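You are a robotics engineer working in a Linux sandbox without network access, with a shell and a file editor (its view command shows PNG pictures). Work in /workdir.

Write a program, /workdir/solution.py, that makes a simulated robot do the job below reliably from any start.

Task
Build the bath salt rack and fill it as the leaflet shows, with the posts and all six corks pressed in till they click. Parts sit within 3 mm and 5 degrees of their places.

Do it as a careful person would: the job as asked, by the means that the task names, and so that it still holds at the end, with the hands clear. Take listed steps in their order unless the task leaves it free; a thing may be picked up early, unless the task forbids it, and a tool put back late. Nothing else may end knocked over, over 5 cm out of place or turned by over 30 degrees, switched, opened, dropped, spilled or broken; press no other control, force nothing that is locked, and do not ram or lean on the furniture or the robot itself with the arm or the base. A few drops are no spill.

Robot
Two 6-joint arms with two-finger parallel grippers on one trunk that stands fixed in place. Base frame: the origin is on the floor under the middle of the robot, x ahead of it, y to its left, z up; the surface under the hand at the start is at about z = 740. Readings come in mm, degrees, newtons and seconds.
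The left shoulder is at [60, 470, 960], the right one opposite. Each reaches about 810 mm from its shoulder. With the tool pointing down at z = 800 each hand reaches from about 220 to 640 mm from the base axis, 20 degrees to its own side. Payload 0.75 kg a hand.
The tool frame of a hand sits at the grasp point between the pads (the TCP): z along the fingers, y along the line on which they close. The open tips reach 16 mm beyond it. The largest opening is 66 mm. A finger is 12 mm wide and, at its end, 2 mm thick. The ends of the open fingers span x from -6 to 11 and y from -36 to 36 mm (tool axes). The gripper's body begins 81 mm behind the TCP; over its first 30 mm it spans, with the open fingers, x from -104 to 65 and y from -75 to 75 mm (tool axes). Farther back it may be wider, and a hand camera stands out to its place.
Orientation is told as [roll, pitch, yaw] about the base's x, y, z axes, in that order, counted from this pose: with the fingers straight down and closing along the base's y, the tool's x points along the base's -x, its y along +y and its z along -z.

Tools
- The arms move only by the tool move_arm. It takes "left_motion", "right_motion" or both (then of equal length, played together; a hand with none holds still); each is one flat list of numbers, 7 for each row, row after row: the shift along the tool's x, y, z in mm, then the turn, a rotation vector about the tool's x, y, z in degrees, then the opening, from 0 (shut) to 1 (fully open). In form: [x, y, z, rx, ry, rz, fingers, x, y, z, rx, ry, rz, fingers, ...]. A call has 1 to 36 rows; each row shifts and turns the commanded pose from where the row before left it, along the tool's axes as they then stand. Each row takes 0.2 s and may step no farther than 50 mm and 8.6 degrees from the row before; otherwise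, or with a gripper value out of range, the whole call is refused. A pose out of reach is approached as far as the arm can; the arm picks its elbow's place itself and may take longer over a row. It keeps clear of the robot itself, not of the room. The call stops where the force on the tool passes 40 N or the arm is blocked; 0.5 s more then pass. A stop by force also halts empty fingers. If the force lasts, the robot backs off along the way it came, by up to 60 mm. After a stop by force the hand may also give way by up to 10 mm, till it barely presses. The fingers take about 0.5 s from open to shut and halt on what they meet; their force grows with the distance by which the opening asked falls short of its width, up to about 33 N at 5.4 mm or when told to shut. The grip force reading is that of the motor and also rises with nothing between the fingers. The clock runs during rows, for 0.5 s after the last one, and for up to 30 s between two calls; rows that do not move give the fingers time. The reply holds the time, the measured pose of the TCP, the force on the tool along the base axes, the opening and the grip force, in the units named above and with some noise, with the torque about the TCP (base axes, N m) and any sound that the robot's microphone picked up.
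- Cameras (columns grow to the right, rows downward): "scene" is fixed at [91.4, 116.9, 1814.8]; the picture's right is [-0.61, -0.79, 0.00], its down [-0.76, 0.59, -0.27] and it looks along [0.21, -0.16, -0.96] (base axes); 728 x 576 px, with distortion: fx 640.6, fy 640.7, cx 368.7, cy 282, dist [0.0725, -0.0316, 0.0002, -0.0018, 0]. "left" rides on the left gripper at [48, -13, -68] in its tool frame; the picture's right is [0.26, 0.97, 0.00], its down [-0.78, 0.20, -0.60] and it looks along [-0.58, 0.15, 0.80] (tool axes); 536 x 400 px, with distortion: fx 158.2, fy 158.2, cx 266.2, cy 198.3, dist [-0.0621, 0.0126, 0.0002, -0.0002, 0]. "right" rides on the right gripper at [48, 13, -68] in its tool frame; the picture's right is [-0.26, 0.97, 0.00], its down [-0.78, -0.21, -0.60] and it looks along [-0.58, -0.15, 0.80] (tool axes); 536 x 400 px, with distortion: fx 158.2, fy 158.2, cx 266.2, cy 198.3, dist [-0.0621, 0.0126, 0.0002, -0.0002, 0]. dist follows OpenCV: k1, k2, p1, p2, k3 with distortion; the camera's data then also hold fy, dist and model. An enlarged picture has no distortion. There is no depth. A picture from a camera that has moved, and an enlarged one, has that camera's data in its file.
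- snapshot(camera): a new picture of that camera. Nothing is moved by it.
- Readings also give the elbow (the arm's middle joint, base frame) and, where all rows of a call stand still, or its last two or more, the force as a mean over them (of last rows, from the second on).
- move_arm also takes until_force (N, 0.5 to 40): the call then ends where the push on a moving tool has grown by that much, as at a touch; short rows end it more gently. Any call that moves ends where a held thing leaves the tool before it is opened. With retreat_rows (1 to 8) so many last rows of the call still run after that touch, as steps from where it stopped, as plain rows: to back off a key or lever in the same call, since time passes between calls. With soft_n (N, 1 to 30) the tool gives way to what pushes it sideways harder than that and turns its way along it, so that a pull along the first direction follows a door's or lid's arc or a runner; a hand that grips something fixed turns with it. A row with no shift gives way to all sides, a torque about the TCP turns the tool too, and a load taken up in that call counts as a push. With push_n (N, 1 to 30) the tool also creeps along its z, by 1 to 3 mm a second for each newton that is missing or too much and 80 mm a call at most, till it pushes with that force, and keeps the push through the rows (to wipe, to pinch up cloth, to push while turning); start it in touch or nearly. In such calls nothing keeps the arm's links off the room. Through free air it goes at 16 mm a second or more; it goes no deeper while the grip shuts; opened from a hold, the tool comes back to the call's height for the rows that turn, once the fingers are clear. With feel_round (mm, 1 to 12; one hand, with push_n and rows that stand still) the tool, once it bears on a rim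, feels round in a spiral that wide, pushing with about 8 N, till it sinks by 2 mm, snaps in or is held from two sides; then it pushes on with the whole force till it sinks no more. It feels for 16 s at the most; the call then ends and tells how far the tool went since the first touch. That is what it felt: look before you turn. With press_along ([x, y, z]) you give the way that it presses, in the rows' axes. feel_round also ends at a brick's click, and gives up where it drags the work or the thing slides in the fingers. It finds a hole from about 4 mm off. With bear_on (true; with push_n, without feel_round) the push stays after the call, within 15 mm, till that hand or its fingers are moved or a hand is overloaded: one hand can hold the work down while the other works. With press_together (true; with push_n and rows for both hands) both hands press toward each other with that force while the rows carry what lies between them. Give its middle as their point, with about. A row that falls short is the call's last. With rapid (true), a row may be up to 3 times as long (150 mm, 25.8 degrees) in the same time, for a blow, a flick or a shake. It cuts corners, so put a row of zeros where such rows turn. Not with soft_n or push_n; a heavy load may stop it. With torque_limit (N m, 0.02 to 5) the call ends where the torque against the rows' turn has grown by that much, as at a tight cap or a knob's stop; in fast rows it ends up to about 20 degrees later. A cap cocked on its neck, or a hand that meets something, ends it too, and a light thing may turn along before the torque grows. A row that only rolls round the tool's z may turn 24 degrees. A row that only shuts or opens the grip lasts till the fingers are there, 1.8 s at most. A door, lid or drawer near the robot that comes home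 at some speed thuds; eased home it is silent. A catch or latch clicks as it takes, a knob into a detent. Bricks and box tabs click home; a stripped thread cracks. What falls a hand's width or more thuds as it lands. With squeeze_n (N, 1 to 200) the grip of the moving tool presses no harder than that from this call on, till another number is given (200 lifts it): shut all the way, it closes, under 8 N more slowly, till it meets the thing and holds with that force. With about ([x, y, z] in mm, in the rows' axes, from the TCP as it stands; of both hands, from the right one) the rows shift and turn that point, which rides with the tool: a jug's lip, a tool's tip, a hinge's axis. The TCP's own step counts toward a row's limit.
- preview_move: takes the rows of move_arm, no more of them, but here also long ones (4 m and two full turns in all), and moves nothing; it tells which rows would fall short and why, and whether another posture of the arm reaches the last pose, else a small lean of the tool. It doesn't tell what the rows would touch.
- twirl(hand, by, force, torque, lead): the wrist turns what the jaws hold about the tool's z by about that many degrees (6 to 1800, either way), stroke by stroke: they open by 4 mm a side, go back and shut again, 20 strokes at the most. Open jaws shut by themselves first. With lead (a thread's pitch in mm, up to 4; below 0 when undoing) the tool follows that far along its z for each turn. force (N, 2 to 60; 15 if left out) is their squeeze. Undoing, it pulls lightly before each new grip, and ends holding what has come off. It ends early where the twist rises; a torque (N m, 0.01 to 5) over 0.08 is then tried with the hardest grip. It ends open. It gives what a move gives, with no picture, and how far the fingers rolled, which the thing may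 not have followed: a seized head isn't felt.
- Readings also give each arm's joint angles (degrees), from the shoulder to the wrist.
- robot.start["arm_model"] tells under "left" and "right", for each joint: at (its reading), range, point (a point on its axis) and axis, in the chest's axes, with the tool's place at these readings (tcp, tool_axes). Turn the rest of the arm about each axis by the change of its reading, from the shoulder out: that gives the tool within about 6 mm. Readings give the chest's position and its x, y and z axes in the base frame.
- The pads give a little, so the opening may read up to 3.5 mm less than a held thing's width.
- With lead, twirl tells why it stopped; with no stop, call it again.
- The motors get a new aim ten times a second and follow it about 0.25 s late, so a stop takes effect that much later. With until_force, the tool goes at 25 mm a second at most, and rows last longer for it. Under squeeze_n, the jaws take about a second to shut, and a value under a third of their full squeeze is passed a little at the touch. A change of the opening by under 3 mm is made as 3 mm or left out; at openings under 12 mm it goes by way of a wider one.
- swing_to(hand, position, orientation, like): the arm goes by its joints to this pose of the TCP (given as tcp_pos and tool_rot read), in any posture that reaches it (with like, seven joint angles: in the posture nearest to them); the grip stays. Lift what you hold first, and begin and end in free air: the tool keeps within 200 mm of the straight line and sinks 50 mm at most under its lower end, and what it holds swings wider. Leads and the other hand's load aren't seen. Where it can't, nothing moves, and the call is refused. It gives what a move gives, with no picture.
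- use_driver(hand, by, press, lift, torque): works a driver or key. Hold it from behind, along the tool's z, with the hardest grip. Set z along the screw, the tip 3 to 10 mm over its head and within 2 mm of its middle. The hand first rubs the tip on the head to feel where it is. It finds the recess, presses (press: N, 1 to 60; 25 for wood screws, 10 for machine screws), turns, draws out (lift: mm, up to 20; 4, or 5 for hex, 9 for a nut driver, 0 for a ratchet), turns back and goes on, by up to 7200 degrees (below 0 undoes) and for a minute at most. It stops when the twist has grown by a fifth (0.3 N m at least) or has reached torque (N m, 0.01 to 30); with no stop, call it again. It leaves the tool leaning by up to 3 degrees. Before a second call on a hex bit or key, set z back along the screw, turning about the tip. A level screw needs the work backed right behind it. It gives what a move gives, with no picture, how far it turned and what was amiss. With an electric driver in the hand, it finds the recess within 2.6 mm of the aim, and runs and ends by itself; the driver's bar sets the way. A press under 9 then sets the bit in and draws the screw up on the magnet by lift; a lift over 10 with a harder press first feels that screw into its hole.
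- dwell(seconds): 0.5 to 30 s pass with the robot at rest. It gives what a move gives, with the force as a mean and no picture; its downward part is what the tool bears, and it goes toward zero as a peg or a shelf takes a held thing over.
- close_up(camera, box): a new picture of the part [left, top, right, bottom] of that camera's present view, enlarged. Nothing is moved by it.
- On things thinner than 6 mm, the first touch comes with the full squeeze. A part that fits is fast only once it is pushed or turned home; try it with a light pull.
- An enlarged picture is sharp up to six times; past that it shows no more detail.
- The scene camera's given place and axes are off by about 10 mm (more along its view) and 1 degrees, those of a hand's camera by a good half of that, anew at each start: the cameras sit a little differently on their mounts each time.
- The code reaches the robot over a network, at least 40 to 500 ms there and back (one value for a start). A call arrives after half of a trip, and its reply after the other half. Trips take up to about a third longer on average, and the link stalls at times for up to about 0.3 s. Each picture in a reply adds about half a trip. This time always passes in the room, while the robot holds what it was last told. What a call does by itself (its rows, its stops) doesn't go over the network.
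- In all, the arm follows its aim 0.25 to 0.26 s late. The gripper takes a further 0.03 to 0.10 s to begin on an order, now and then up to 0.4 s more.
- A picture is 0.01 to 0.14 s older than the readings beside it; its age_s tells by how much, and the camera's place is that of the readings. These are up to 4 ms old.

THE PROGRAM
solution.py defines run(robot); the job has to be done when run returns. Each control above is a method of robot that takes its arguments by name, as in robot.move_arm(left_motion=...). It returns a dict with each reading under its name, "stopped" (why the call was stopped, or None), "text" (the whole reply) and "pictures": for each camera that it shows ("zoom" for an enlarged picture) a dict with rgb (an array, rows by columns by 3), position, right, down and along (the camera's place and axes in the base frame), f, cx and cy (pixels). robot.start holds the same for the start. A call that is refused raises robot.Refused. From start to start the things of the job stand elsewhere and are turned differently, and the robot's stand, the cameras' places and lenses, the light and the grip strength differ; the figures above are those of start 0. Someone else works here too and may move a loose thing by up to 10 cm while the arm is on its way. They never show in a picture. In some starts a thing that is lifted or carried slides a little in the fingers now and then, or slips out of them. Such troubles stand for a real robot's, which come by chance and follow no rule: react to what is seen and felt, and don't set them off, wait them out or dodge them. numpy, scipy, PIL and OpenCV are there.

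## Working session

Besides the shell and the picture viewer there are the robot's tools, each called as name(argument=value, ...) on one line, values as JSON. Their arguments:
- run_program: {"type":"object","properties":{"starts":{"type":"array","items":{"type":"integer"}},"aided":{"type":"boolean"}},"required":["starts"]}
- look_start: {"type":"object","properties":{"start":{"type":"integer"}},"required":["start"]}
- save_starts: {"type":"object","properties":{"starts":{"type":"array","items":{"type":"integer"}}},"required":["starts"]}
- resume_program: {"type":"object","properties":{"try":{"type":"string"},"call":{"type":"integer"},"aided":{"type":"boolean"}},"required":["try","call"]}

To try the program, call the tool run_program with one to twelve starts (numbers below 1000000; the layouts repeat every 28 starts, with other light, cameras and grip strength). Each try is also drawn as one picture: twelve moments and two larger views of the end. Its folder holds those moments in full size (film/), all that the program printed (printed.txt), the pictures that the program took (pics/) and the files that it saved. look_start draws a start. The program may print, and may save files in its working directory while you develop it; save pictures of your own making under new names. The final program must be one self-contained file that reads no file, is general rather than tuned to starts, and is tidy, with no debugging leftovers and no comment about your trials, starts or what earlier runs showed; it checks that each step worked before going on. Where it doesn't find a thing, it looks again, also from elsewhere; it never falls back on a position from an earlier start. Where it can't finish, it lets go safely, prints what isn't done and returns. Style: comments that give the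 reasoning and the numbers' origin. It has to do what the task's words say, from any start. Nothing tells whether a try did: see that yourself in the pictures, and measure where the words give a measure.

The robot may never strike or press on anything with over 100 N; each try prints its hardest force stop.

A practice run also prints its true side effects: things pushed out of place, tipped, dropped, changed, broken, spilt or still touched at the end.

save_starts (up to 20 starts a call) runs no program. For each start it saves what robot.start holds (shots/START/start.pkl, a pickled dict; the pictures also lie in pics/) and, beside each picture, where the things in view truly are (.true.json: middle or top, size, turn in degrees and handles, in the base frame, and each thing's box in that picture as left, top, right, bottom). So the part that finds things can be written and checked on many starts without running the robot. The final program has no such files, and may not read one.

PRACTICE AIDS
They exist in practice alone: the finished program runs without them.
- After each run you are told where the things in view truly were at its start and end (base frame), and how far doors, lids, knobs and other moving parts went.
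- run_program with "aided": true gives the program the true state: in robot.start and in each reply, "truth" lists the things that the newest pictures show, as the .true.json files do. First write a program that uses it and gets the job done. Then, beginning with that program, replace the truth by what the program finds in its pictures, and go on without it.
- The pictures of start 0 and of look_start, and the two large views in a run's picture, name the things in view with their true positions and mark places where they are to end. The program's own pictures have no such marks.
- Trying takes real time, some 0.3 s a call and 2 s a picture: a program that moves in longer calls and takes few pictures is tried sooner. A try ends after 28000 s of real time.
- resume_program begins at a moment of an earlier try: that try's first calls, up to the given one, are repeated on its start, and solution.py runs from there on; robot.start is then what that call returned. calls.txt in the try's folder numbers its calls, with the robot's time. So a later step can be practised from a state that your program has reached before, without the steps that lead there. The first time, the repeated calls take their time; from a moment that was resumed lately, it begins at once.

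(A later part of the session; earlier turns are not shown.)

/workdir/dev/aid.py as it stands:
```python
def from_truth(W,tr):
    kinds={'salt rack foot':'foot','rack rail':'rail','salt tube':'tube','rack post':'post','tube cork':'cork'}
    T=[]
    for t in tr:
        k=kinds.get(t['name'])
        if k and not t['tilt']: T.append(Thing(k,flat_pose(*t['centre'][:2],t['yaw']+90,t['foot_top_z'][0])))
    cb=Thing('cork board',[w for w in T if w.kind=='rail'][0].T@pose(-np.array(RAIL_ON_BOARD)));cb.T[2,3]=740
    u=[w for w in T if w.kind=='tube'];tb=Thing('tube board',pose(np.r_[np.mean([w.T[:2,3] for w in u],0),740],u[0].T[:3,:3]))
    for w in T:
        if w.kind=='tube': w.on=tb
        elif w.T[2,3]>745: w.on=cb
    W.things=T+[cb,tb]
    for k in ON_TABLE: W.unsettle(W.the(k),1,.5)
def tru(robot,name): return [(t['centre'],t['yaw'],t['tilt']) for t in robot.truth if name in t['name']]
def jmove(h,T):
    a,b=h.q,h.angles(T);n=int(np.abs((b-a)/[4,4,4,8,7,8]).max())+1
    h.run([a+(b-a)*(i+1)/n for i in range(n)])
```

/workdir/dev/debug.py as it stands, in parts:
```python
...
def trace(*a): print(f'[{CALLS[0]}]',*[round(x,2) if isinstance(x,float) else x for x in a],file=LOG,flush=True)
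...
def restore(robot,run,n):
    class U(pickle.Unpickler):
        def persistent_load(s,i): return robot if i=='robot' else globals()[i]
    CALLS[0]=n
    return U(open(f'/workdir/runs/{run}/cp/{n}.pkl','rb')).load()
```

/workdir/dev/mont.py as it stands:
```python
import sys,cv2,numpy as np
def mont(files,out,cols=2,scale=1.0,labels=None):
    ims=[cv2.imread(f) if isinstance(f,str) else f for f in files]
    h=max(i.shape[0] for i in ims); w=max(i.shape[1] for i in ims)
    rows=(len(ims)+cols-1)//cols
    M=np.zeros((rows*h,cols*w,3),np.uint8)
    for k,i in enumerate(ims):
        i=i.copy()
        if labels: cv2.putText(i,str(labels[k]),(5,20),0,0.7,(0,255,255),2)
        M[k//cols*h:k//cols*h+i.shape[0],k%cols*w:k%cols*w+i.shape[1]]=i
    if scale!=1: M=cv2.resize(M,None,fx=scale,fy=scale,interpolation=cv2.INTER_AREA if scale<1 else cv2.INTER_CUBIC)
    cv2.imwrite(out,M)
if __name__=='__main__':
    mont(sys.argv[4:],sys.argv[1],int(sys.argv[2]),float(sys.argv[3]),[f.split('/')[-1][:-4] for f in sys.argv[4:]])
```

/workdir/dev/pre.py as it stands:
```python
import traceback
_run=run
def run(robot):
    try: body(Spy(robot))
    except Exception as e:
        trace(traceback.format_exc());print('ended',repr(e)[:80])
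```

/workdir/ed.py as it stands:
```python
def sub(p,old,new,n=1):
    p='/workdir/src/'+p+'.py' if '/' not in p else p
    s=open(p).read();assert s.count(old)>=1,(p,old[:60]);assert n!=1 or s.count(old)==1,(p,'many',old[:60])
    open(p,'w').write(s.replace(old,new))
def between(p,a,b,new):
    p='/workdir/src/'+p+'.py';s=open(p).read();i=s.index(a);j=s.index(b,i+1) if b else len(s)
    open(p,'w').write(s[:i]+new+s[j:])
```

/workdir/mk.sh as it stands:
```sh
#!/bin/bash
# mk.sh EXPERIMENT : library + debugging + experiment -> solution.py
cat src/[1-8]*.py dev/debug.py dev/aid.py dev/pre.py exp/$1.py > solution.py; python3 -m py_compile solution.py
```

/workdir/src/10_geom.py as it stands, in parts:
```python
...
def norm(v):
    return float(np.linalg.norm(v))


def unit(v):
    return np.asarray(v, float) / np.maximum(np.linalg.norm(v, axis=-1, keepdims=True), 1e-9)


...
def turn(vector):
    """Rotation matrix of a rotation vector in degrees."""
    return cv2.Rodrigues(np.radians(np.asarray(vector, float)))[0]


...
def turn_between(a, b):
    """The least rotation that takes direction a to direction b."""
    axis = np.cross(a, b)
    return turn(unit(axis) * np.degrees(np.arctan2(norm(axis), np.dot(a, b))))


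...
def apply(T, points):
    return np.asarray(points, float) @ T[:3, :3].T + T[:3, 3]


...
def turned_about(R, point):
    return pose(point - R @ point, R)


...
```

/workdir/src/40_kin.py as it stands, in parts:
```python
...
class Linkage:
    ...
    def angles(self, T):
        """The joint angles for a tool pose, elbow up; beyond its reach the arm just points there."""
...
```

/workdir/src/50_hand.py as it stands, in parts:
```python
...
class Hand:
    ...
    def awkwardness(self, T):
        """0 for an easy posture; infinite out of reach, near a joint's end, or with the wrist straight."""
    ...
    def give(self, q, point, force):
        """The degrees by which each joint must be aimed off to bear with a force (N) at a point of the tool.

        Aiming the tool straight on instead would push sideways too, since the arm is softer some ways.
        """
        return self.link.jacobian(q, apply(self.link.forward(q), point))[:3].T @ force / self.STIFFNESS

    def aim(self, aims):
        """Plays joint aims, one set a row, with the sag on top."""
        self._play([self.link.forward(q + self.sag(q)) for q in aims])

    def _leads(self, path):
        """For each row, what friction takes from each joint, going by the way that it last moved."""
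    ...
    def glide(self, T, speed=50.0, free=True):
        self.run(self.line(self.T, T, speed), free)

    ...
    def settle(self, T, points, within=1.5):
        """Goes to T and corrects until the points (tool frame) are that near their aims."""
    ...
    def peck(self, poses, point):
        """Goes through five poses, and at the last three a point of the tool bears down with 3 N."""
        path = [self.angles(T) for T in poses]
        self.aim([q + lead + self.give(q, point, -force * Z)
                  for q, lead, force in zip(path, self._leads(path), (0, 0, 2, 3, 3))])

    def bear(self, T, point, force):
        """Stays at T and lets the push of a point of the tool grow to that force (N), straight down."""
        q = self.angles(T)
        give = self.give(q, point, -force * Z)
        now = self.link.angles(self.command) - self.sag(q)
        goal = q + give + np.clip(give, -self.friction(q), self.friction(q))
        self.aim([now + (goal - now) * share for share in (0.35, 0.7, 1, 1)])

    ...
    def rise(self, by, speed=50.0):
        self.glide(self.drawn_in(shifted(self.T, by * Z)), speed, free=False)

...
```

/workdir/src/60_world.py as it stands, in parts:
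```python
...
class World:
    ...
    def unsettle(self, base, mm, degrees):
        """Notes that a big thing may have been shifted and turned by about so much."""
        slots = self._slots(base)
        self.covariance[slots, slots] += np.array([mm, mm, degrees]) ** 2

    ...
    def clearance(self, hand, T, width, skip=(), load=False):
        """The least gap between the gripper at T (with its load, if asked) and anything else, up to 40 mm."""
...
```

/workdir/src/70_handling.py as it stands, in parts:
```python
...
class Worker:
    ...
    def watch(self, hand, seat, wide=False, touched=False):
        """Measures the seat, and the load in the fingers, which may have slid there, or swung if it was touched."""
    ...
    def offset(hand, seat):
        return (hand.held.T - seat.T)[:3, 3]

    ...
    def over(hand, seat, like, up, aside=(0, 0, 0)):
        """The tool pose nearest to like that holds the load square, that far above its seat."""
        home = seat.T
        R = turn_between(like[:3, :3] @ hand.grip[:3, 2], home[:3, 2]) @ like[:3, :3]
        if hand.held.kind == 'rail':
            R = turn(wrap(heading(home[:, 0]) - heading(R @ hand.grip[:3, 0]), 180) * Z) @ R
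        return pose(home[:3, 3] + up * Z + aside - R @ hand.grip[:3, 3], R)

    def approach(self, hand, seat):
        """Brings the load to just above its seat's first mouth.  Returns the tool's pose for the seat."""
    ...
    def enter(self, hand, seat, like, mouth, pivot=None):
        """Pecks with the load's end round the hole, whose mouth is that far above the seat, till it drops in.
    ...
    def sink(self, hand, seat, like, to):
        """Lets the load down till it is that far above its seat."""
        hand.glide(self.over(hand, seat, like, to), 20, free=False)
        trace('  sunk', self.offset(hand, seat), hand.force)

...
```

```bash
cd /workdir && grep -h "TRY" runs/033_start85/log.txt runs/034_start85/log.txt runs/032_start96/log.txt | cut -c1-130; grep -h "TRY" runs/031_start88/log.txt | cut -c1-110 | head -32
```

```text
[400] TRY drag14 [1.4 0. ] [ 0.5 -0.4 -4.4] IN
[407] TRY drag10 [ 1.3 -1.1] [ 1.7 -0.3 -3.6] IN
[412] TRY drag17 [-0.2 -0.6] [ 0.8 -2.9 -4. ] IN
[425] TRY drag14 [-0.3  1. ] [ 0.4 -0.6 -5.8] IN
[431] TRY drag10 [-1.4  0.1] [0.6 0.9 0.8] [-4.8  0.6  0.7] [-3.1  0.6 -0.8] 
[440] TRY drag17 [0.1 0.8] [ 1.8  1.6 -2.6] [-3.1  4.  -5.3] IN
[458] TRY drag14 [ 0.9 -0.5] [ 2.3 -1.8  0.8] [-2.7 -2.1  1. ] [-2.9 -3.2 -1. ] 
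[464] TRY drag10 [-0.1 -0.6] [ 1.  -1.3  0.1] [-4.  -1.6  0.4] [-3.5 -2.3 -1.2] 
[470] TRY drag17 [-0.3 -1.1] [ 1.7 -1.8  1. ] [-4.7 -2.5  1.2] [-2.7 -2.8 -1. ] 
[483] TRY drag14 [-0.7 -0.9] [ 1.  -0.8  0.3] [-4.2 -1.6  0.1] [-3.7 -1.4 -1.6] 
[489] TRY drag10 [-0.7  0.8] [ 2.8  0.2 -0.2] [-4.2  0.8 -0.2] [-4.1  0.6 -1.3] 
[495] TRY drag17 [ 1.4 -0. ] [ 4.  -1.1  0.5] [-2.  -0.4  0.8] [-0.6 -1.9 -1. ] 
[509] TRY drag14 [0.7 1.4] [ 1.4 -0.4 -2.5] [-2.9  0.7 -1.2] [-3.6  1.1 -5.5] IN
[516] TRY drag10 [-0.7  0.1] [ 0.9 -0.5  0.2] [-4.  -0.6  0.4] [-4.4 -1.3 -1. ] 
[522] TRY drag17 [ 1.4 -1. ] [ 2.8 -1.6  0.7] [-2.9 -1.8  1.2] [-2.4 -3.2 -0.9] 
[534] TRY drag14 [-1.2  0. ] [ 0.8 -1.   0.6] [-4.4 -1.2  0.7] [-3.9 -1.5 -1.1] 
[540] TRY drag10 [0.8 0.4] [2.2 0.4 0.1] [-2.9 -0.7  0. ] [-2.7 -0.4 -1.2] 
[546] TRY drag17 [1.3 0.3] [ 3.7 -1.1  0.5] [-2.7 -0.6  0.8] [-2.7 -1.6 -1. ] 
[558] TRY drag14 [ 0.1 -1.4] [ 2.1 -2.8  1.1] [-2.9 -3.8  1.1] [-2.2 -4.1 -0.6] 
[564] TRY drag10 [-1.3 -0.1] [ 1.2 -0.5  0.4] [-4.4 -1.7  0.6] [-4.1 -2.4 -0.6] 
[568] TRY drag17 [1.1 0.4] [ 0.9 -0.5 -4.6] IN
[404] TRY drag14 [1.4 0. ] [-0.4 -1.6 -4.7] IN
[416] TRY drag17 [ 1.3 -1.1] [ 1.8 -0.  -5.4] IN
[441] TRY drag14 [-0.2 -0.6] [ 0.9 -0.7 -0.1] [-3.8 -1.1  0.2] [-3.8 -2.4 -1.1] 
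[455] TRY drag17 [-0.3  1. ] [ 2.7 -1.8  0.2] [-4.9 -0.1  0.5] [-4.9 -0.2 -1.5] 
[475] TRY drag14 [-1.4  0.1] [ 1.1 -1.   0.1] [-5.4 -0.4 -0. ] [-4.5 -1.2 -1.5] 
[483] TRY drag17 [0.1 0.8] [-1.1  0.2 -5.7] IN
[452] TRY drag14 [1.4 0. ] [ 0.4 -0.1 -6.5] IN
[457] TRY drag10 [ 1.3 -1.1] [ 1.1 -0.9 -6.5] IN
[461] TRY drag17 [-0.2 -0.6] [-0.9  0.5 -5.2] IN
[472] TRY drag14 [-0.3  1. ] [-1.   1.  -6.4] IN
[480] TRY drag10 [-1.4  0.1] [1.  2.2 2.6] [-5.   1.9  2.5] [-3.7  1.5  1.5] 
[535] TRY peck8 0.0 [-1.9 -0.5 -5.5] IN
[541] TRY drag8 0.9 [ 0.8  0.1 -4.4] IN
[545] TRY drag8s -0.7 [ 1.2 -0.3 -3.3] IN
[551] TRY drag14 0.9 [3.7 2.3 1.1] [-3.8  0.8 -1.1] [-3.8  0.5 -4. ] IN
[555] TRY peck14 -0.4 [ 0.  -1.1 -6.2] IN
[561] TRY drag14h -0.2 [-0.6 -1.6 -5.7] IN
[571] TRY peck8 0.7 [-2.5 -0.3 -5.2] IN
[575] TRY drag8 -0.2 [ 1.5 -0.6 -4.5] IN
[579] TRY drag8s 0.1 [ 1.5  0.6 -3.5] IN
[584] TRY drag14 -0.9 [-0.3 -1.5 -2.7] [-3.7 -0.3 -3.6] IN
[588] TRY peck14 0.5 [-1.1 -0.1 -5.5] IN
[592] TRY drag14h 0.1 [-1.1 -1.2 -5.9] IN
[602] TRY peck8 -0.3 [2.  0.7 0.8] 
[610] TRY drag8 0.6 [4.2 1.2 0.3] [-3.2  0.5  0.2] 
[618] TRY drag8s -0.4 [ 1.3 -0.2 -3.8] IN
[627] TRY drag14 -0.1 [ 1.2 -1.8 -3.2] IN
[636] TRY peck14 -0.7 [ 0.8 -0.7 -1.3] [-0.5  0.1 -3.7] IN
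[641] TRY drag14h -0.2 [ 0.8 -1.5 -4.2] IN
[651] TRY peck8 -0.6 [-0.9 -1.  -5.5] IN
[655] TRY drag8 -0.5 [ 0.9 -0.4 -2.8] 
[660] TRY drag8s 0.5 [ 1.6 -0.4 -2.8] [-4.   1.7 -3.2] IN
[667] TRY drag14 -0.4 [ 1.1 -0.7 -4.9] IN
[671] TRY peck14 -0.0 [-0.6 -2.7 -4.4] IN
[675] TRY drag14h 1.0 [ 0.  -0.9 -6.2] IN
[685] TRY peck8 0.9 [-1.2  1.3 -6.6] IN
[690] TRY drag8 0.4 [ 0.3 -0.2 -4.6] IN
[694] TRY drag8s 0.1 [ 1.3 -0.4 -4.1] IN
[699] TRY drag14 -0.4 [ 2.2 -2.2 -3.1] IN
[708] TRY peck14 -0.7 [-0.3 -1.7 -5.3] IN
[712] TRY drag14h 0.9 [ 0.7  0.3 -7.6] IN
```

```bash
cd /workdir && ls runs/034_start85/ | head -40 | tr '\n' ' '; ./L 034_start85 425 456 170 | grep -v settle; ls runs/034_start85/pics | sed -n 20,60p | tr '\n' ' '
```

```text
calls.txt film film.png log.txt pics printed.txt rec shot_0401.png shot_0404.png shot_0413.png shot_0416.png shot_0432.png shot_0435.png shot_0438.png shot_0441.png shot_0446.png shot_0449.png shot_0452.png shot_0455.png shot_0466.png shot_0469.png shot_0472.png shot_0475.png shot_0480.png shot_0483.png solution.py v [429]   locate right foot 0.55 317 [ 0.  -0.6  0.1  0.  -0.   0. ] [0.5 0.5 0.5 0.1 0.1 0.1]
[429]   refine cork 0.75 53 [ 0.1 -0.  -0.1  0.1 -0.2  0. ] [0.2 0.3 0.3 0.6 0.6 0.5]
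[429]   refine orange tube 0.84 62 [-0.   0.  -0.   0.   0.1  0. ] [0.2 0.3 0.2 0.2 0.2 0. ]
[429]   at [-2.6  0.  19.5] [ 0.6 -0.2 57.3] grip [ 0.7 -0.6 23.7]
[441] TRY drag14 [-0.2 -0.6] [ 0.9 -0.7 -0.1] [-3.8 -1.1  0.2] [-3.8 -2.4 -1.1] 
[443]     rival 0.58 0.39 389.35
[443]     rival 0.58 0.42 252.9
[443]   locate right foot 0.58 316 [0.3 0.2 0.1 0.  0.  0.2] [7.5 7.  0.3 0.1 0.1 3. ]
[443]   refine cork 0.69 55 [ 0.1 -0.  -0.  -0.1  0.1 -0. ] [0.2 0.3 0.3 0.6 0.6 0.5]
[443]   refine orange tube 0.73 59 [ 0.   0.  -0.  -0.1  0.2  0. ] [0.2 0.3 0.2 0.2 0.2 0. ]
[443]   at [-2.2 -1.4 17.9] [ 0.3  0.1 57.3] grip [ 0.8 -0.6 23.7]
[455] TRY drag17 [-0.3  1. ] [ 2.7 -1.8  0.2] [-4.9 -0.1  0.5] [-4.9 -0.2 -1.5] 
462_zoom.png 464_zoom.json 464_zoom.png 465_zoom.json 465_zoom.png 468_zoom.json 468_zoom.png 471_zoom.json 471_zoom.png 472_right.json 472_right.png 479_zoom.json 479_zoom.png 481_zoom.json 481_zoom.png 482_zoom.json 482_zoom.png 484_zoom.json 484_zoom.png 485_zoom.json 485_zoom.png 487_zoom.json 487_zoom.png 488_zoom.json 488_zoom.png 490_zoom.json 490_zoom.png 491_zoom.json 491_zoom.png 493_zoom.json 493_zoom.png 495_zoom.json 495_zoom.png 496_zoom.json 496_zoom.png 498_zoom.json 498_zoom.png 499_zoom.json 499_zoom.png 501_zoom.json 501_zoom.png 
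```

```bash
cd /workdir && python3 -c "
import cv2,numpy as np
r=lambda n:cv2.resize(cv2.imread(f'runs/034_start85/shot_{n:04d}.png')[250+60:250+220,30:220],None,fx=2.2,fy=2.2,interpolation=cv2.INTER_CUBIC)
cv2.imwrite('/tmp/m.png',np.vstack([np.hstack([r(n) for n in row]) for row in ((446,432,413),(449,435,416))]))"
```

```text
(no output)
```

View /tmp/m.png

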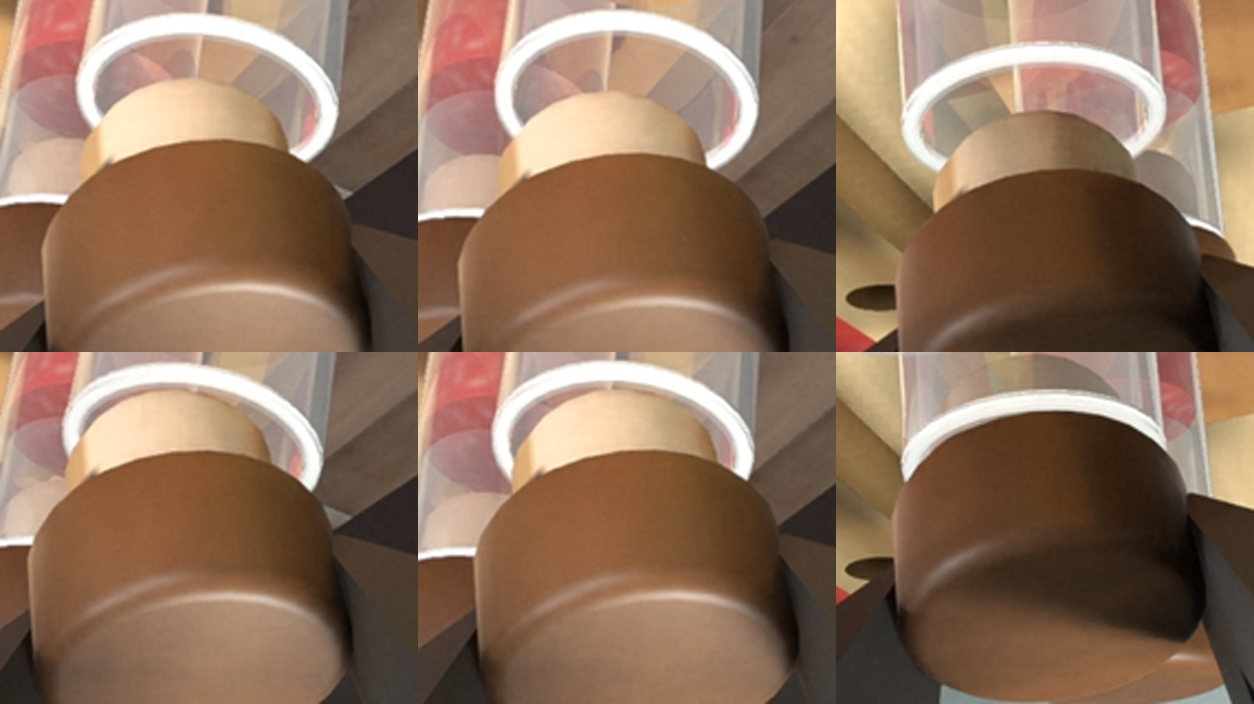

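```bash
cd /workdir && cat > exp/ent3.py <<'E'
def body(robot):
    RUN,N=pick(robot);job=restore(robot,RUN,N);W=job.world;w=job.worker;hand=W.right
    W.elbow_room=None;w.failures=[]
    seat=next(s for n,s in sorted(job.seats.items(),key=lambda kv:-kv[1].T[1,3]) if s.tube and not s.done)
    rng=np.random.default_rng(2);mouth=seat.mouths[0]
    out=unit((seat.T[:3,3]-hand.link.shoulder)*(1,1,0));side=np.cross(Z,out)
    def at(up,aside,lean):
        T=w.over(hand,seat,like,mouth+up,aside)
        return turned_about(turn(-lean*side),apply(T,hand.grip[:3,3]))@T
    def stroke(rows):
        path=[hand.angles(at(*r[:3])) for r in rows]
        hand.aim([q+lead+hand.give(q,hand.grip[:3,3],-r[3]*Z+r[4]*side) for q,lead,r in zip(path,hand._leads(path),rows)])
        o=w.offset(hand,seat);return np.array([o@out,o@side,o[2]-mouth])
    for rep in range(5):
        like=w.approach(hand,seat)
        for name,L,a,F,S in STRATS:
            e=rng.choice([-1,1])*rng.uniform(1,2)*side+rng.uniform(-1,1)*out
            hand.settle(at(5,a*out+e,L),hand.grip[:3,3],1.0)
            p=a*out+e
            r=[stroke([(2,p,L,0,0),(0,p,L,0,0),(-1.5,p,L,F,0),(-1.5,p,L,F,0)])]
            if r[-1][2]>-3 and S:
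                r.append(stroke([(-2,p,L,F,S*s) for s in (.5,1,1,0,-1,-1,0,1,1,0,-1,-1,0,0)]))
            if r[-1][2]>-3 and S:
                r.append(stroke([(-2.5,p-i*.3*out,L,F,S*s) for i,s in enumerate((.5,1,1,0,-1,-1,0,1,1,0,-1,-1,0,0))]))
            trace('TRY',name,np.array([e@out,e@side]),*r,'IN' if r[-1][2]<-3 else '')
            hand.glide(w.over(hand,seat,like,mouth+8),25,free=False)
            w.watch(hand,seat,touched=True)
        hand.rise(10)
STRATS=[('wig14',14,2.8,2,1.2),('wig14s',14,2.8,2,2.2),('lean23',23,3,2,1.2)]
def pick(robot):
    best=[]
    for run,n in (('027_start96',445),('027_start99',612),('027_start85',391)):
        j=restore(robot,run,n);best.append((norm(j.world.right.reading[:3,3]-robot.start['right_tcp_pos']),run,n))
    return min(best)[1:]
E
./mk.sh ent3; tail -3 runs/027_start85/calls.txt; grep -n "^391\|^ *391" runs/027_start85/calls.txt | cut -c1-100; head -3 runs/034_start85/calls.txt | cut -c1-100
```

```text
672 1281.0 s move_arm
673 1281.1 s close_up
674 1287.8 s move_arm
391:391 777.4 s move_arm
1 4.8 s move_arm
2 7.4 s move_arm
3 7.5 s snapshot
```

resume_program(try="027_start85", call=391)

```text
start 85: the program ran to its end; ended at 1106 s after 154 calls; force stops 0; side effects: salt cork1 is still touched; picture: runs/035_start85/film.png
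truly, at the start (base frame, mm): salt rack foot middle [421.0, -59.0, 750.0], turned -91.0 degrees; rack rail middle [437.0, -355.0, 764.0], turned -90.0 degrees; salt tube middle [400.0, 253.0, 802.0], turned -89.0 degrees; salt tube middle [311.0, 171.0, 802.0], turned -89.0 degrees; salt tube middle [308.0, 331.0, 802.0], turned -89.0 degrees; salt tube middle [401.0, 173.0, 802.0], turned -89.0 degrees; salt tube middle [310.0, 251.0, 802.0], turned -89.0 degrees; salt tube middle [398.0, 333.0, 802.0], turned -89.0 degrees; rack post middle [300.0, -445.0, 792.0], turned -90.0 degrees; rack post middle [360.0, -445.0, 792.0], turned -90.0 degrees; tube cork middle [257.0, -419.0, 752.0], turned 53.0 degrees; tube cork middle [255.0, -343.0, 752.0], turned -15.0 degrees; tube cork middle [300.0, -375.0, 762.0], turned -90.0 degrees; tube cork middle [256.0, -233.0, 752.0], turned 64.0 degrees; tube cork middle [335.0, -191.0, 752.0], turned 21.0 degrees; tube cork middle [360.0, -375.0, 762.0], turned -90.0 degrees
truly, at the end (base frame, mm): salt rack foot middle [278.0, -53.0, 750.0], turned -90.0 degrees; rack rail middle [277.0, -53.0, 820.0], turned -90.0 degrees; salt tube middle [277.0, 38.0, 807.0], turned 163.0 degrees; salt tube middle [277.0, 2.0, 808.0], turned 166.0 degrees; salt tube middle [277.0, -34.0, 807.0], turned 157.0 degrees; salt tube middle [278.0, -70.0, 807.0], turned 169.0 degrees; salt tube middle [278.0, -106.0, 807.0], turned -174.0 degrees; salt tube middle [278.0, -142.0, 807.0], turned -84.0 degrees; rack post middle [277.0, 67.0, 791.0], turned 61.0 degrees; rack post middle [279.0, -173.0, 791.0], turned -176.0 degrees; tube cork middle [257.0, -419.0, 752.0], turned 53.0 degrees; tube cork middle [274.0, -1.0, 897.0],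 turned -33.0 degrees; tube cork middle [277.0, 38.0, 864.0], turned -27.0 degrees; tube cork middle [303.0, -552.0, 752.0], turned 47.0 degrees; salt tube board middle [355.0, 252.0, 757.0], turned -89.0 degrees; leaflet middle [582.0, -60.0, 873.0], turned -90.0 degrees
```

```bash
cd /workdir && grep -h "TRY\|Trace\|Trouble" runs/035_start85/log.txt | cut -c1-130
```

```text
[405] TRY wig14 [0.6 1.3] [ 2.3  1.7 -2.7] [ 3.3 -1.4 -2.5] [-1.2 -0.2 -3.7] IN
[414] TRY wig14s [ 0.2 -1.1] [ 0.2 -1.8 -4.5] IN
[423] TRY lean23 [-0.9  1.2] [ 0.1  0.9 -3.9] IN
[441] TRY wig14 [0.3 1.3] [ 2.2  0.8 -5.4] IN
[450] TRY wig14s [-0.1 -1.2] [ 3.8 -2.3  0.3] [-0.5 -0.9 -5.6] IN
[457] TRY lean23 [-0.2  1.7] [ 0.5  2.8 -4.6] IN
[469] TRY wig14 [ 0.4 -2. ] [ 2.9 -3.4  0.6] [ 3.6 -4.2  0.6] [-0.7 -5.2  0.5] 
[477] TRY wig14s [-0.6  1.4] [ 1.1 -0.  -3.7] IN
[488] TRY lean23 [ 0.8 -1.5] [ 4.2 -1.9  0.8] [ 5.3 -3.8  1. ] [ 1.  -3.3 -0.8] 
[501] TRY wig14 [-0.4 -1.8] [ 3.  -2.1  0.2] [ 2.5 -4.6 -0.1] [-1.3 -1.3 -0.9] 
[508] TRY wig14s [0.4 1.5] [ 3.4 -0.1 -0.4] [ 0.4 -0.8 -5.6] IN
[513] TRY lean23 [-0.8  1.1] [ 1.3 -1.4 -4.3] IN
[525] TRY wig14 [0.4 1.9] [ 1.8  0.6 -4.5] IN
[531] TRY wig14s [ 0.3 -1.8] [ 3.3 -2.  -0.1] [ 0.8 -2.5 -5.2] IN
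[542] TRY lean23 [ 0.2 -1.5] [ 3.6 -2.6  1.3] [ 4.  -3.4  1.3] [-0.  -2.7 -0.1] 
```

```bash
cd /workdir
./L 027_start93 455 520 150 | grep -v "settle\|rival\|locate" | head -70
```

```text
[457]   refine cork 0.83 66 [ 0.6 -0.   0.7 -0.1  0.4 -0. ] [0.3 0.3 0.6 0.7 0.7 0. ]
[457] PROUD cork 0.73 True [ 0.4  0.1 57.3]
[457] DONE cork of the blue tube
[457] CHECKPOINT cork of the purple tube
[457] plan cork right 0.52 20.0 18.19 101.97 [   0.5   23.9  122.9   29.7   40.  -125.3]
[457]  travel right [ 388.8 -401.3  815.3] 0.0 (0, 0) 18 [   0.5   16.6  122.3   26.    47.1 -120.2] None
[459]   refine cork 0.74 74 [ 0.2 -0.8 -0.1  0.1  0.1 -0. ] [0.1 0.2 0.3 0.4 0.5 1. ]
[464]   refine cork 0.79 77 [-0.1  0.2 -0.2  0.   0.  -0. ] [0.1 0.3 0.2 0.4 0.4 1. ]
[464]   off by [1.4 1.4 1.4]
[465]   width 25.7
[466]  travel right [371.2 -18.5 914.8] 0.0 (0, 40) 17 [ 48.1  36.5  65.5  21.6  71.5 -74.7] 1.88
[469]   refine cork 0.44 107 [ 0.2  0.   0.3 -0.1 -2.5 -0. ] [0.2 0.4 0.5 0.8 0.7 0.5]
[469]   refine cork 0.42 107 [ 0.  -0.1  0.4 -0.1 -2.1 -0. ] [0.2 0.4 0.5 0.8 0.7 0.5]
[469]   refine purple tube 0.67 70 [-0.1  0.   0.  -0.1 -0.1  0. ] [0.3 0.3 0.2 0.2 0.2 0. ]
[469]   at [ 5.1 -3.5 38.8] [-0.7 -1.3 57.3] grip [-0.2  0.4 23.7]
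[473]   refine cork 0.3 54 [-0.3 -0.   0.6 -0.1 -1.  -0. ] [0.2 0.5 0.5 0.8 0.7 0.5]
[473]   refine cork 0.39 54 [ 1.2 -0.2 -1.3 -0.3  0.6 -0. ] [0.2 0.4 0.5 0.9 0.8 0.5]
[473] TROUBLE the cork is not seen in the fingers
[473] CHECKPOINT trouble
[474]  travel right [371.1 -18.3 914.5] 0.0 (0, 0) 11 [55.6 28.8 78.1 -0.5 54.1  8.9] 4.34
[477]   refine cork 0.54 109 [ 1.1 -0.5 -1.5 -0.4 -0.5  0. ] [0.3 0.3 0.4 0.7 0.7 0.5]
[477]   refine cork 0.55 109 [ 1.1 -0.5 -1.5 -0.4 -0.5  0. ] [0.3 0.3 0.4 0.7 0.7 0.5]
[477]   refine purple tube 0.57 70 [ 0.1  0.1  0.  -0.2  0.4  0. ] [0.3 0.3 0.2 0.2 0.2 0. ]
[477]   at [ 0.7  0.6 31. ] [-0.9 -0.2 57.3] grip [-0.3 -0.8 25.2]
[479]   refine cork 0.43 54 [ 0.1 -0.2 -0.1 -0.2 -1.2 -0. ] [0.3 0.4 0.5 0.8 0.7 0.5]
[479]   refine cork 0.43 54 [ 0.1 -0.2 -0.1 -0.3 -1.2 -0. ] [0.3 0.4 0.5 0.8 0.7 0.5]
[479]   refine purple tube 0.66 61 [ 0.   0.  -0.   0.1 -0.   0. ] [0.3 0.3 0.2 0.2 0.2 0. ]
[479]   at [-0.6  1.3 21.9] [-0.8 -0.9 57.3] grip [-0.5 -0.9 25.3]
[481]   enter 0 0.26 -0.36 -0.5 8.3
[482]   enter 1 -1.21 -1.48 -2.52 7.6
[483]   sunk [ 3.  -0.4  7.6] [-3.6 -5.1  2.2]
[484]   press 4 [ 2.5 -2.6  7.1] [1.4 0.6 7. ] 24.1
[485]   press 7 [ 1.  -2.8  7.2] [ 0.9 -1.1 11.1] 24.1
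[486]   press 10 [ 0.7 -2.8  7. ] [ 0.4 -0.1 15.7] 23.9
[487]   press 13 [ 0.5 -2.6  6.9] [-2.6 -3.5 17.7] 23.9
[488]   press 16 [ 0.2 -2.7  6.7] [-2.7 -5.4 21.5] 23.9
[489]   press 19 [ 0.2 -2.2  4.9] [ 0.7 -0.2 21.9] 23.9
[490]   press 22 [-0.9 -1.6 -0.9] [ 2.8  2.8 20.3] 24.1
[491]   press 25 [-1.  -1.7 -6.1] [ 3.2  1.2 26.6] 23.9
[495]   refine cork 0.42 66 [ 0.1  0.8  7.4 -0.7 -0.  -0. ] [0.4 0.4 0.7 0.7 0.8 0. ]
[495] TROUBLE the cork is not where it was
[495] CHECKPOINT trouble
[495]  travel right [ 355.1 -194.1  998.7] 0.0 (0, 0) 9 [ 48.1   2.3 100.1 -10.6  67.1  54.5] None
[497]  travel right [ 374.5 -146.1  993.6] 0.0 (0, 0) 6 [46.4  5.7 97.6 -1.4 56.2 10.2] None
[499] CORK 1.3 [428.8  99.3 752. ] 0.29 0.7
[499]  travel right [367.2  65.3 923.2] 0.0 (0, 0) 11 [ 66.5  42.2  55.9 -23.   61.8  57.1] None
[502]  travel right [345.4  57.3 955.6] 0.0 (0, 0) 3 [ 68.3  37.1  58.7 -22.9  64.7  57.8] None
[505] EXAMINED 0.0 None
[505] CORK 1.17 [428.9 105.2 752. ] 70.58 -45.51
[505]  travel right [367.3  71.2 923.2] 0.0 (0, 0) 3 [ 66.7  43.7  53.  -22.5  63.3  56.6] None
[508]  travel right [345.3  63.2 955.6] 0.0 (0, 0) 3 [ 68.5  38.6  56.1 -22.7  65.9  57.5] None
[511] EXAMINED 0.0 None
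[511]  travel right [ 519.9 -211.1 1003.3] 0.0 (0, 0) 12 [29.7 32.4 53.4 -1.  89.5 32.3] None
[513]  travel right [ 390.  -354.6 1001.9] 0.0 (0, 0) 14 [ 22.5  -5.9 108.4  -6.   69.8  47.1] None
[515]  travel right [360.5   3.4 993.6] 0.0 (0, 0) 11 [59.5 28.  64.3 -5.7 68.3 23.7] None
[517]  travel right [462.1 -53.7 993.6] 0.0 (0, 0) 5 [46.3 31.7 58.4 -1.  69.4  9.4] None
[519]  travel right [320.5  84.1 977.9] 0.0 (0, 0) 7 [67.2 33.5 60.8 -9.  56.5 23.4] None
```

```bash
cd /workdir && ls runs/027_start93/v | grep -E "^04(6[0-9]|7[0-9]|9[0-9])_" | tr '\n' ' '; cd runs/027_start93/v; python3 /workdir/dev/mont.py /tmp/m.png 2 0.75 $(ls 0469_*cork.jpg | tail -1) $(ls 0473_*cork.jpg | tail -1) $(ls 0479_*cork.jpg | tail -1) $(ls 0495_*cork.jpg | tail -1)
```

```text
0464_10_corkboard.jpg 0464_11_cork.jpg 0469_12_foot.jpg 0469_13_cork.jpg 0469_14_cork.jpg 0469_15_tube.jpg 0473_16_foot.jpg 0473_17_cork.jpg 0473_18_cork.jpg 0477_19_foot.jpg 0477_20_cork.jpg 0477_21_cork.jpg 0477_22_tube.jpg 0479_23_foot.jpg 0479_24_cork.jpg 0479_25_cork.jpg 0479_26_tube.jpg 0495_27_foot.jpg 0495_28_cork.jpg 0497_29_corkboard.jpg 0499_30_corkboard.jpg 
```

View /tmp/m.png

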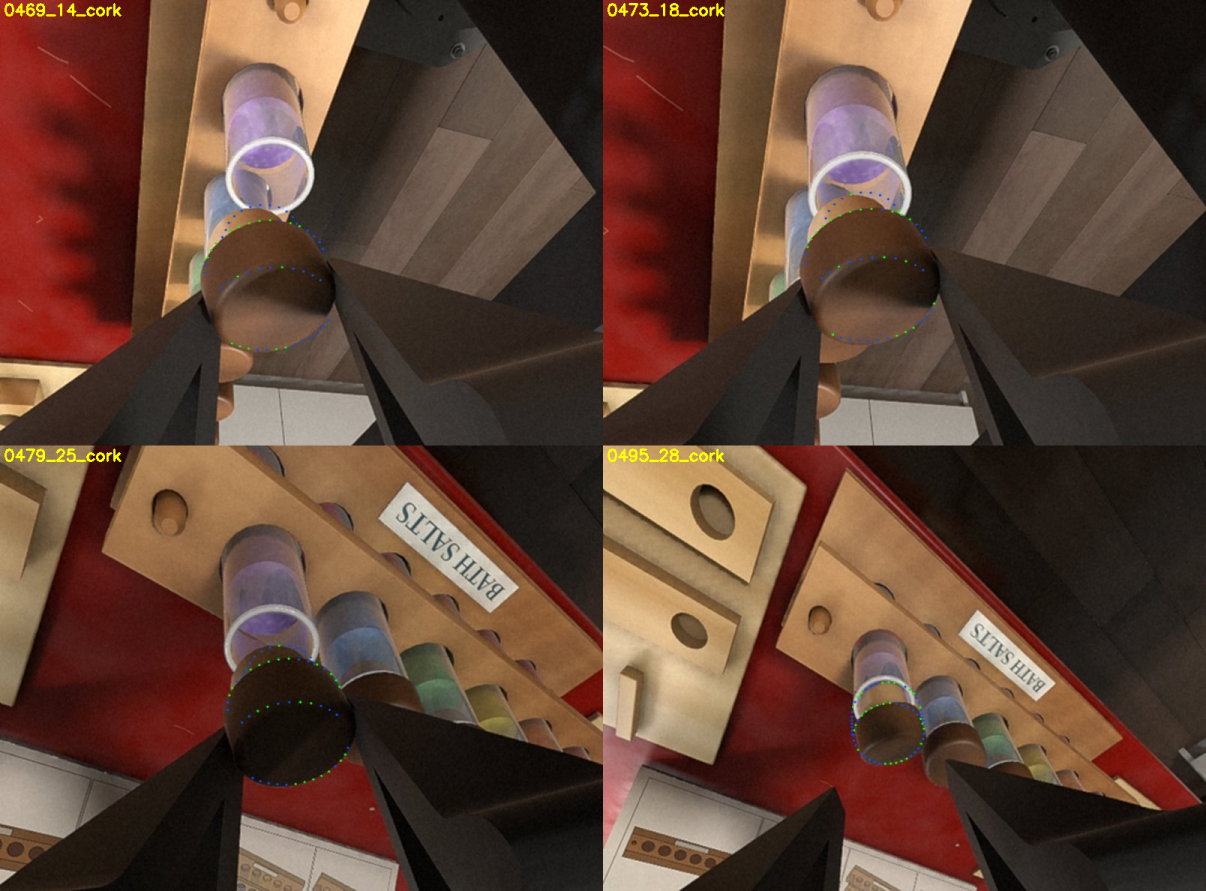

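```bash
cd /workdir && python3 - <<'E'
import re,glob
for f in sorted(glob.glob('runs/027*/log.txt')+glob.glob('runs/025*/log.txt')):
    o=[];name=None;w=None
    for l in open(f):
        m=re.match(r'\[\d+\] plan (.*?) (left|right) \S+ ?(\S+)?',l)
        if m: name=m[1].split()[-1];lean=m[3]
        m=re.match(r'\[(\d+)\]   width (\S+)',l)
        if m and name=='cork': w=m[2];o.append(f'{w}');ms=[]
        m=re.match(r'\[(\d+)\]   refine cork (\S+)',l)
        if m: last=m[2]
        m=re.search(r'   at \[.*grip \[(.*)\]',l)
        if m and w: o[-1]+=f'(m{last[1:]} z{float(m[1].split()[2]):.0f})';w=None
    print(f[5:17],*o)
E
./L 027_start93 0 470 150 | grep "CORK\|EXAM" | tail -12
```

```text
025_start58/ 24.2(m.87 z20) 24.4(m.75 z22) 24.0(m.62 z20) 23.8(m.73 z23) 24.0(m.75 z22) 24.2(m.71 z21) 24.4(m.59 z18) 24.4(m.71 z22)
025_start59/ 24.1(m.76 z21) 24.1(m.63 z23) 24.5(m.65 z22) 24.5(m.7 z22) 24.1(m.83 z22) 24.1(m.79 z14) 24.1(m.74 z16) 24.1(m.67 z23)
025_start61/ 24.6(m.86 z18) 24.6(m.72 z23) 23.8(m.7 z23) 24.2(m.56 z22) 23.8(m.81 z24) 24.2(m.84 z23) 24.6(m.67 z23)
025_start64/ 24.1(m.73 z22) 23.9(m.78 z22) 24.1(m.68 z23) 24.1(m.67 z22) 24.5(m.62 z22) 24.6(m.7 z15) 24.4(m.71 z20)
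025_start65/ 24.2(m.77 z19)
025_start66/ 24.2(m.74 z22) 24.0(m.6 z23) 24.4(m.66 z24) 24.6(m.73 z21) 24.4(m.66 z24) 24.9(m.6 z20) 24.4(m.67 z20) 24.4(m.79 z22)
025_start69/ 24.7(m.59 z7) 23.9(m.68 z20) 24.3(m.66 z24) 23.9(m.74 z21) 23.9(m.78 z23) 22.8(m.58 z12) 23.9(m.68 z11) 24.3(m.62 z21) 24.3(m.67 z23)
025_start70/ 24.0(m.64 z16) 24.2(m.74 z22) 23.9(m.74 z24) 23.9(m.68 z24) 23.9(m.72 z23) 25.3(m.74 z24) 24.0(m.78 z16) 24.5(m.63 z20)
025_start71/ 24.4(m.74 z19)
025_start82/ 24.2(m.86 z22)
027_start100 24.1(m.85 z25) 24.4(m.77 z23) 24.1(m.76 z23) 24.3(m.69 z23) 24.7(m.79 z23) 24.1(m.7 z22)
027_start101 24.0(m.95 z20) 24.5(m.71 z24) 24.5(m.8 z21) 24.0(m.61 z22) 24.5(m.71 z23) 24.0(m.65 z23) 24.0(m.59 z21)
027_start102 24.5(m.88 z21) 24.2(m.91 z21)
027_start103 24.2(m.87 z20)
027_start85/ 24.3(m.84 z29) 23.9(m.81 z22) 23.9(m.68 z24) 23.9(m.72 z22) 24.7(m.67 z21) 24.3(m.8 z22) 23.9(m.57 z22)
027_start88/ 24.1(m.67 z22) 24.4(m.78 z24) 24.4(m.73 z23) 24.4(m.81 z22) 23.8(m.74 z22) 23.8(m.71 z23) 24.1(m.65 z22)
027_start90/ 24.6(m.77 z23) 24.0(m.62 z23) 24.0(m.74 z22) 24.6(m.69 z22) 24.0(m.73 z23) 24.6(m.68 z22)
027_start91/ 24.4(m.73 z20) 24.4(m.68 z23) 24.4(m.62 z22) 24.4(m.67 z25) 24.4(m.66 z22) 24.1(m.67 z23) 24.8(m.71 z21)
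027_start93/ 24.3(m.78 z21) 24.7(m.65 z24) 24.5(m.65 z23) 24.5(m.68 z23) 24.1(m.55 z23) 24.1(m.67 z23) 25.7(m.42 z24)
027_start95/ 24.6(m.73 z18) 24.6(m.65 z22) 24.0(m.82 z22) 24.5(m.76 z23) 24.5(m.78 z23) 23.8(m.76 z24) 24.3(m.77 z20)
027_start96/ 23.9(m.8 z21) 24.1(m.69 z22) 24.4(m.72 z22) 23.9(m.67 z22) 24.4(m.66 z21) 24.5(m.69 z22) 23.9(m.78 z24)
027_start99/ 24.6(m.76 z21) 24.6(m.74 z23) 24.0(m.78 z20) 24.6(m.65 z22) 24.4(m.81 z22) 24.0(m.79 z22) 24.0(m.7 z24)
[32] CORK 1.81 [ 386.2 -163.5  762. ] 1.39 -175.7
[32] CORK 1.88 [ 447.6 -222.9  762. ] 3.5 166.9
[32] CORK 1.8 [ 446.6 -162.6  761.9] 3.24 -158.36
[32] CORK 1.45 [ 414.1 -116.7  761.9] 4.29 15.47
[36] EXAMINED 1.48 (array([ 414. , -116.6,  761.4]), 6.657106761900353, 15.626399061768426)
[287] CORK 2.09 [ 390.  -402.2  752.1] 2.12 135.05
[287] CORK 1.78 [ 384.3 -164.4  762. ] 1.42 151.57
[287] CORK 1.99 [ 385.8 -224.7  762.1] 1.94 146.7
[287] CORK 1.92 [ 446.3 -223.3  761.8] 3.28 166.37
[287] CORK 1.87 [ 444.7 -162.9  761.9] 3.01 -150.29
[287] CORK 1.5 [ 411.9 -117.1  761.9] 4.08 15.3
[291] EXAMINED 1.53 (array([ 411.9, -117.2,  761.3]), 6.6106793552907135, 10.249254170736661)
```

```bash
cd /workdir && python3 - <<'E'
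import re,glob,collections,numpy as np
D=collections.defaultdict(list)
for f in sorted(glob.glob('runs/027*/log.txt')+glob.glob('runs/025*/log.txt')):
    name=None
    for l in open(f):
        m=re.match(r'\[\d+\] plan (.*?) (left|right) \S+ ?(\S+)?',l)
        if m: name=m[1].split()[-1]
        m=re.match(r'\[(\d+)\]   width (\S+)',l)
        if m: D[name].append(float(m[2]))
for k,v in D.items(): print(k,len(v),np.sort(v)[:3],np.sort(v)[-6:])
E
cat > /tmp/e1.py <<'E'
import sys;sys.path.insert(0,'/workdir')
from ed import *
between('50_hand','    def peck(','    def bear(','''    def stroke(self, poses, point, forces):
        """Goes through poses, one a row, while a point of the tool bears with a force (N) for each."""
        path = [self.angles(T) for T in poses]
        self.aim([q + lead + self.give(q, point, force) for q, lead, force in zip(path, self._leads(path), forces)])

''')
between('70_handling','# Where to try for a hole','\n\ndef spun','''# Where to try for a hole, round by round, in mm away from the shoulder and to the left of that.
PECKS = [[(0, 0), (0, 1.5), (0, -1.5)], [(0, 0), (1.5, 0), (-1.5, 0)], [(0.5, 2.5), (0.5, -2.5), (-2.8, 0), (2.8, 0)]]
# For a flat end: how far beyond the hole's middle it is aimed, and the force (N) that it is rocked with.
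FLAT_ENDS = {'post': (1.5, 1.5), 'cork': (2.8, 2.2)}
ROCKING = (0.5, 1, 1, 0, -1, -1, 0, 1, 1, 0, -1, -1, 0, 0)
''')
between('70_handling','    def enter(','    def sink(','''    def enter(self, hand, seat, like, mouth, pivot=None):
        """Pecks with the load's end round the hole, whose mouth is that far above the seat, till it drops in.

        The arm can't be aimed better than to a millimetre or two, and the holes leave less than one.
        A flat end is leaned toward the arm, so that its low edge dips in and leads the rest.  Where it
        sticks on the rim it is rocked sideways by force: the waist is too soft to rub it over by position.
        A tube that is already through the rail swings about it, at the pivot's height.
        """
        kind, lean = hand.held.kind, 0
        out = unit((seat.T[:3, 3] - hand.link.shoulder) * (1, 1, 0))
        side, (beyond, sway) = np.cross(Z, out), FLAT_ENDS.get(kind, (0, 0))

        def at(up, aside, lean, twist=0.0):
            T = self.over(hand, seat, like, mouth + up, aside if pivot is None else 0 * X)
            if pivot is None:
                return turned_about(turn(twist * Z - lean * side), apply(T, hand.grip[:3, 3])) @ T
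            return turned_about(turn_between(-Z, aside - (pivot - mouth) * Z), apply(seat.T, pivot * Z)) @ T

        def depth():
            return mouth - self.offset(hand, seat)[2]

        def note(tag):
            offset = self.offset(hand, seat)
            trace('  enter', kind, lean, round_, i, tag, offset @ out, offset @ side, -depth())

        if sway:
            lean = next((angle for angle in (14, 11) for T in [at(-2, 0 * X, angle)]
                         if hand.awkwardness(T) < np.inf and self.world.clearance(hand, T, hand.span) > 2), 8)
        for round_, pecks in enumerate(PECKS):
            if round_:
                # The pecks may have moved the work or the load, so both are measured again.
                self.world.unsettle(seat.base, 1.0, 0.4)
                hand.glide(self.over(hand, seat, like, mouth + max(0, -depth()) + 7), 25, free=False)
                self.watch(hand, seat, touched=True)
            tip, drift = hand.grip[:3, 3], np.zeros(3)
            for i, (a, b) in enumerate(pecks):
                aside, twist = (a + beyond) * out + b * side, (kind == 'rail') * 0.6 * (0, 1, -1, 0)[i]
                hand.settle(at(4 + lean / 10, aside + drift, lean, twist), tip)
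                hand.stroke([at(up, aside + drift, lean, twist) for up in (2, 0, -1.5, -2, -2)], tip, np.outer((0, 0, 2, 3, 3), -Z))
                note('peck')
                if depth() < -4:                # it is not held where it is thought to be
                    break
                drift += 0.4 * np.clip(aside - self.offset(hand, seat), -3, 3) * (1, 1, 0)
                if lean and depth() < 3:
                    hand.stroke([at(-2, aside - 0.2 * k * out, lean) for k in range(len(ROCKING))], tip,
                                np.outer(ROCKING, sway * side) - 2 * Z)
                    note('rock')
                if lean and depth() > 1.8:
                    here, down = self.offset(hand, seat) * (1, 1, 0), max(3, depth()) + 1
                    hand.stroke([at(-down, here * (1 - share / 2), lean * (1 - share)) for share in np.r_[1:7, 6] / 6], tip, [-3 * Z] * 7)
                    note('right')
                # The arm gives by up to 1.5 mm more than it reads, so less than that would prove nothing.
                if depth() > (3.5 if lean else 2.5) and norm(self.offset(hand, seat)[:2]) < 7:
                    return True
        return False

''')
E
python3 /tmp/e1.py
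```

```text
cork 129 [22.8 23.8 23.8] [24.7 24.7 24.8 24.9 25.3 25.7]
post 38 [14.2 14.2 14.2] [14.6 14.6 14.6 14.6 14.8 14.8]
rail 20 [41.2 41.2 41.2] [41.4 41.4 41.4 41.5 41.5 41.6]
tube 111 [18.6 19.3 22. ] [22.7 22.7 22.7 22.8 22.8 22.8]
```

```bash
cd /workdir && grep -n "  width 1[89]\." runs/02[57]*/log.txt | cut -c1-80; f=$(grep -l "  width 1[89]\." runs/02[57]*/log.txt | head -1); grep -B7 -A3 "  width 1[89]\." $f | cut -c1-140 | grep -v settle | head -24
```

```text
runs/025_start82/log.txt:287:[180]   width 18.6
runs/025_start82/log.txt:305:[194]   width 19.3
[176]   locate left tube board 0.79 703 [ 2.8 -2.  -0.3 -0.  -0.1 -0. ] [0.8 0.8 0.7 0.2 0.2 0.2]
[176]   refine red tube 0.84 100 [ 0.4  1.9  0.  -0.4 -0.   0. ] [0.2 0.4 0.3 0.4 0.2 1. ]
[179]   locate left tube board 0.76 422 [ 0.8 -1.  -0.1 -0.   0.  -0. ] [0.7 0.7 0.6 0.2 0.2 0.1]
[179]   refine red tube 0.76 101 [ 0.   0.   0.  -0.1 -0.  -0. ] [0.1 0.4 0.2 0.3 0.2 1. ]
[179]   off by [-0.2  0.5  0.7]
[180]   width 18.6
[181] TROUBLE the red tube is not where it was
[181] CHECKPOINT trouble
[183]  travel left [ 319.9  297.8 1115.1] 0.0 (0, 0) 16 [-40.  -14.8 100.   12.3  85.3 -41.4] None
--
[189]   refine red tube 0.87 100 [ 0.3  0.3  0.1  0.2  0.1 -0. ] [0.2 0.5 0.3 0.4 0.2 1. ]
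[193]   locate left tube board 0.74 292 [ 0.2 -0.4 -0.6 -0.1 -0.1  0.1] [0.7 0.7 0.6 0.2 0.2 0.1]
[193]   refine red tube 0.7 103 [ 0.2  0.3 -0.2 -0.  -0.1 -0. ] [0.1 0.4 0.2 0.3 0.1 1. ]
[193]   off by [-0.1 -1.3 -0.3]
[194]   width 19.3
[195] TROUBLE the red tube is not where it was
[195] CHECKPOINT trouble
[195]  travel left [ 260.  500. 1040.] 0.0 (40, 0) 17 [  7.1 -29.8 125.1   2.7  86.    5.5] None
```

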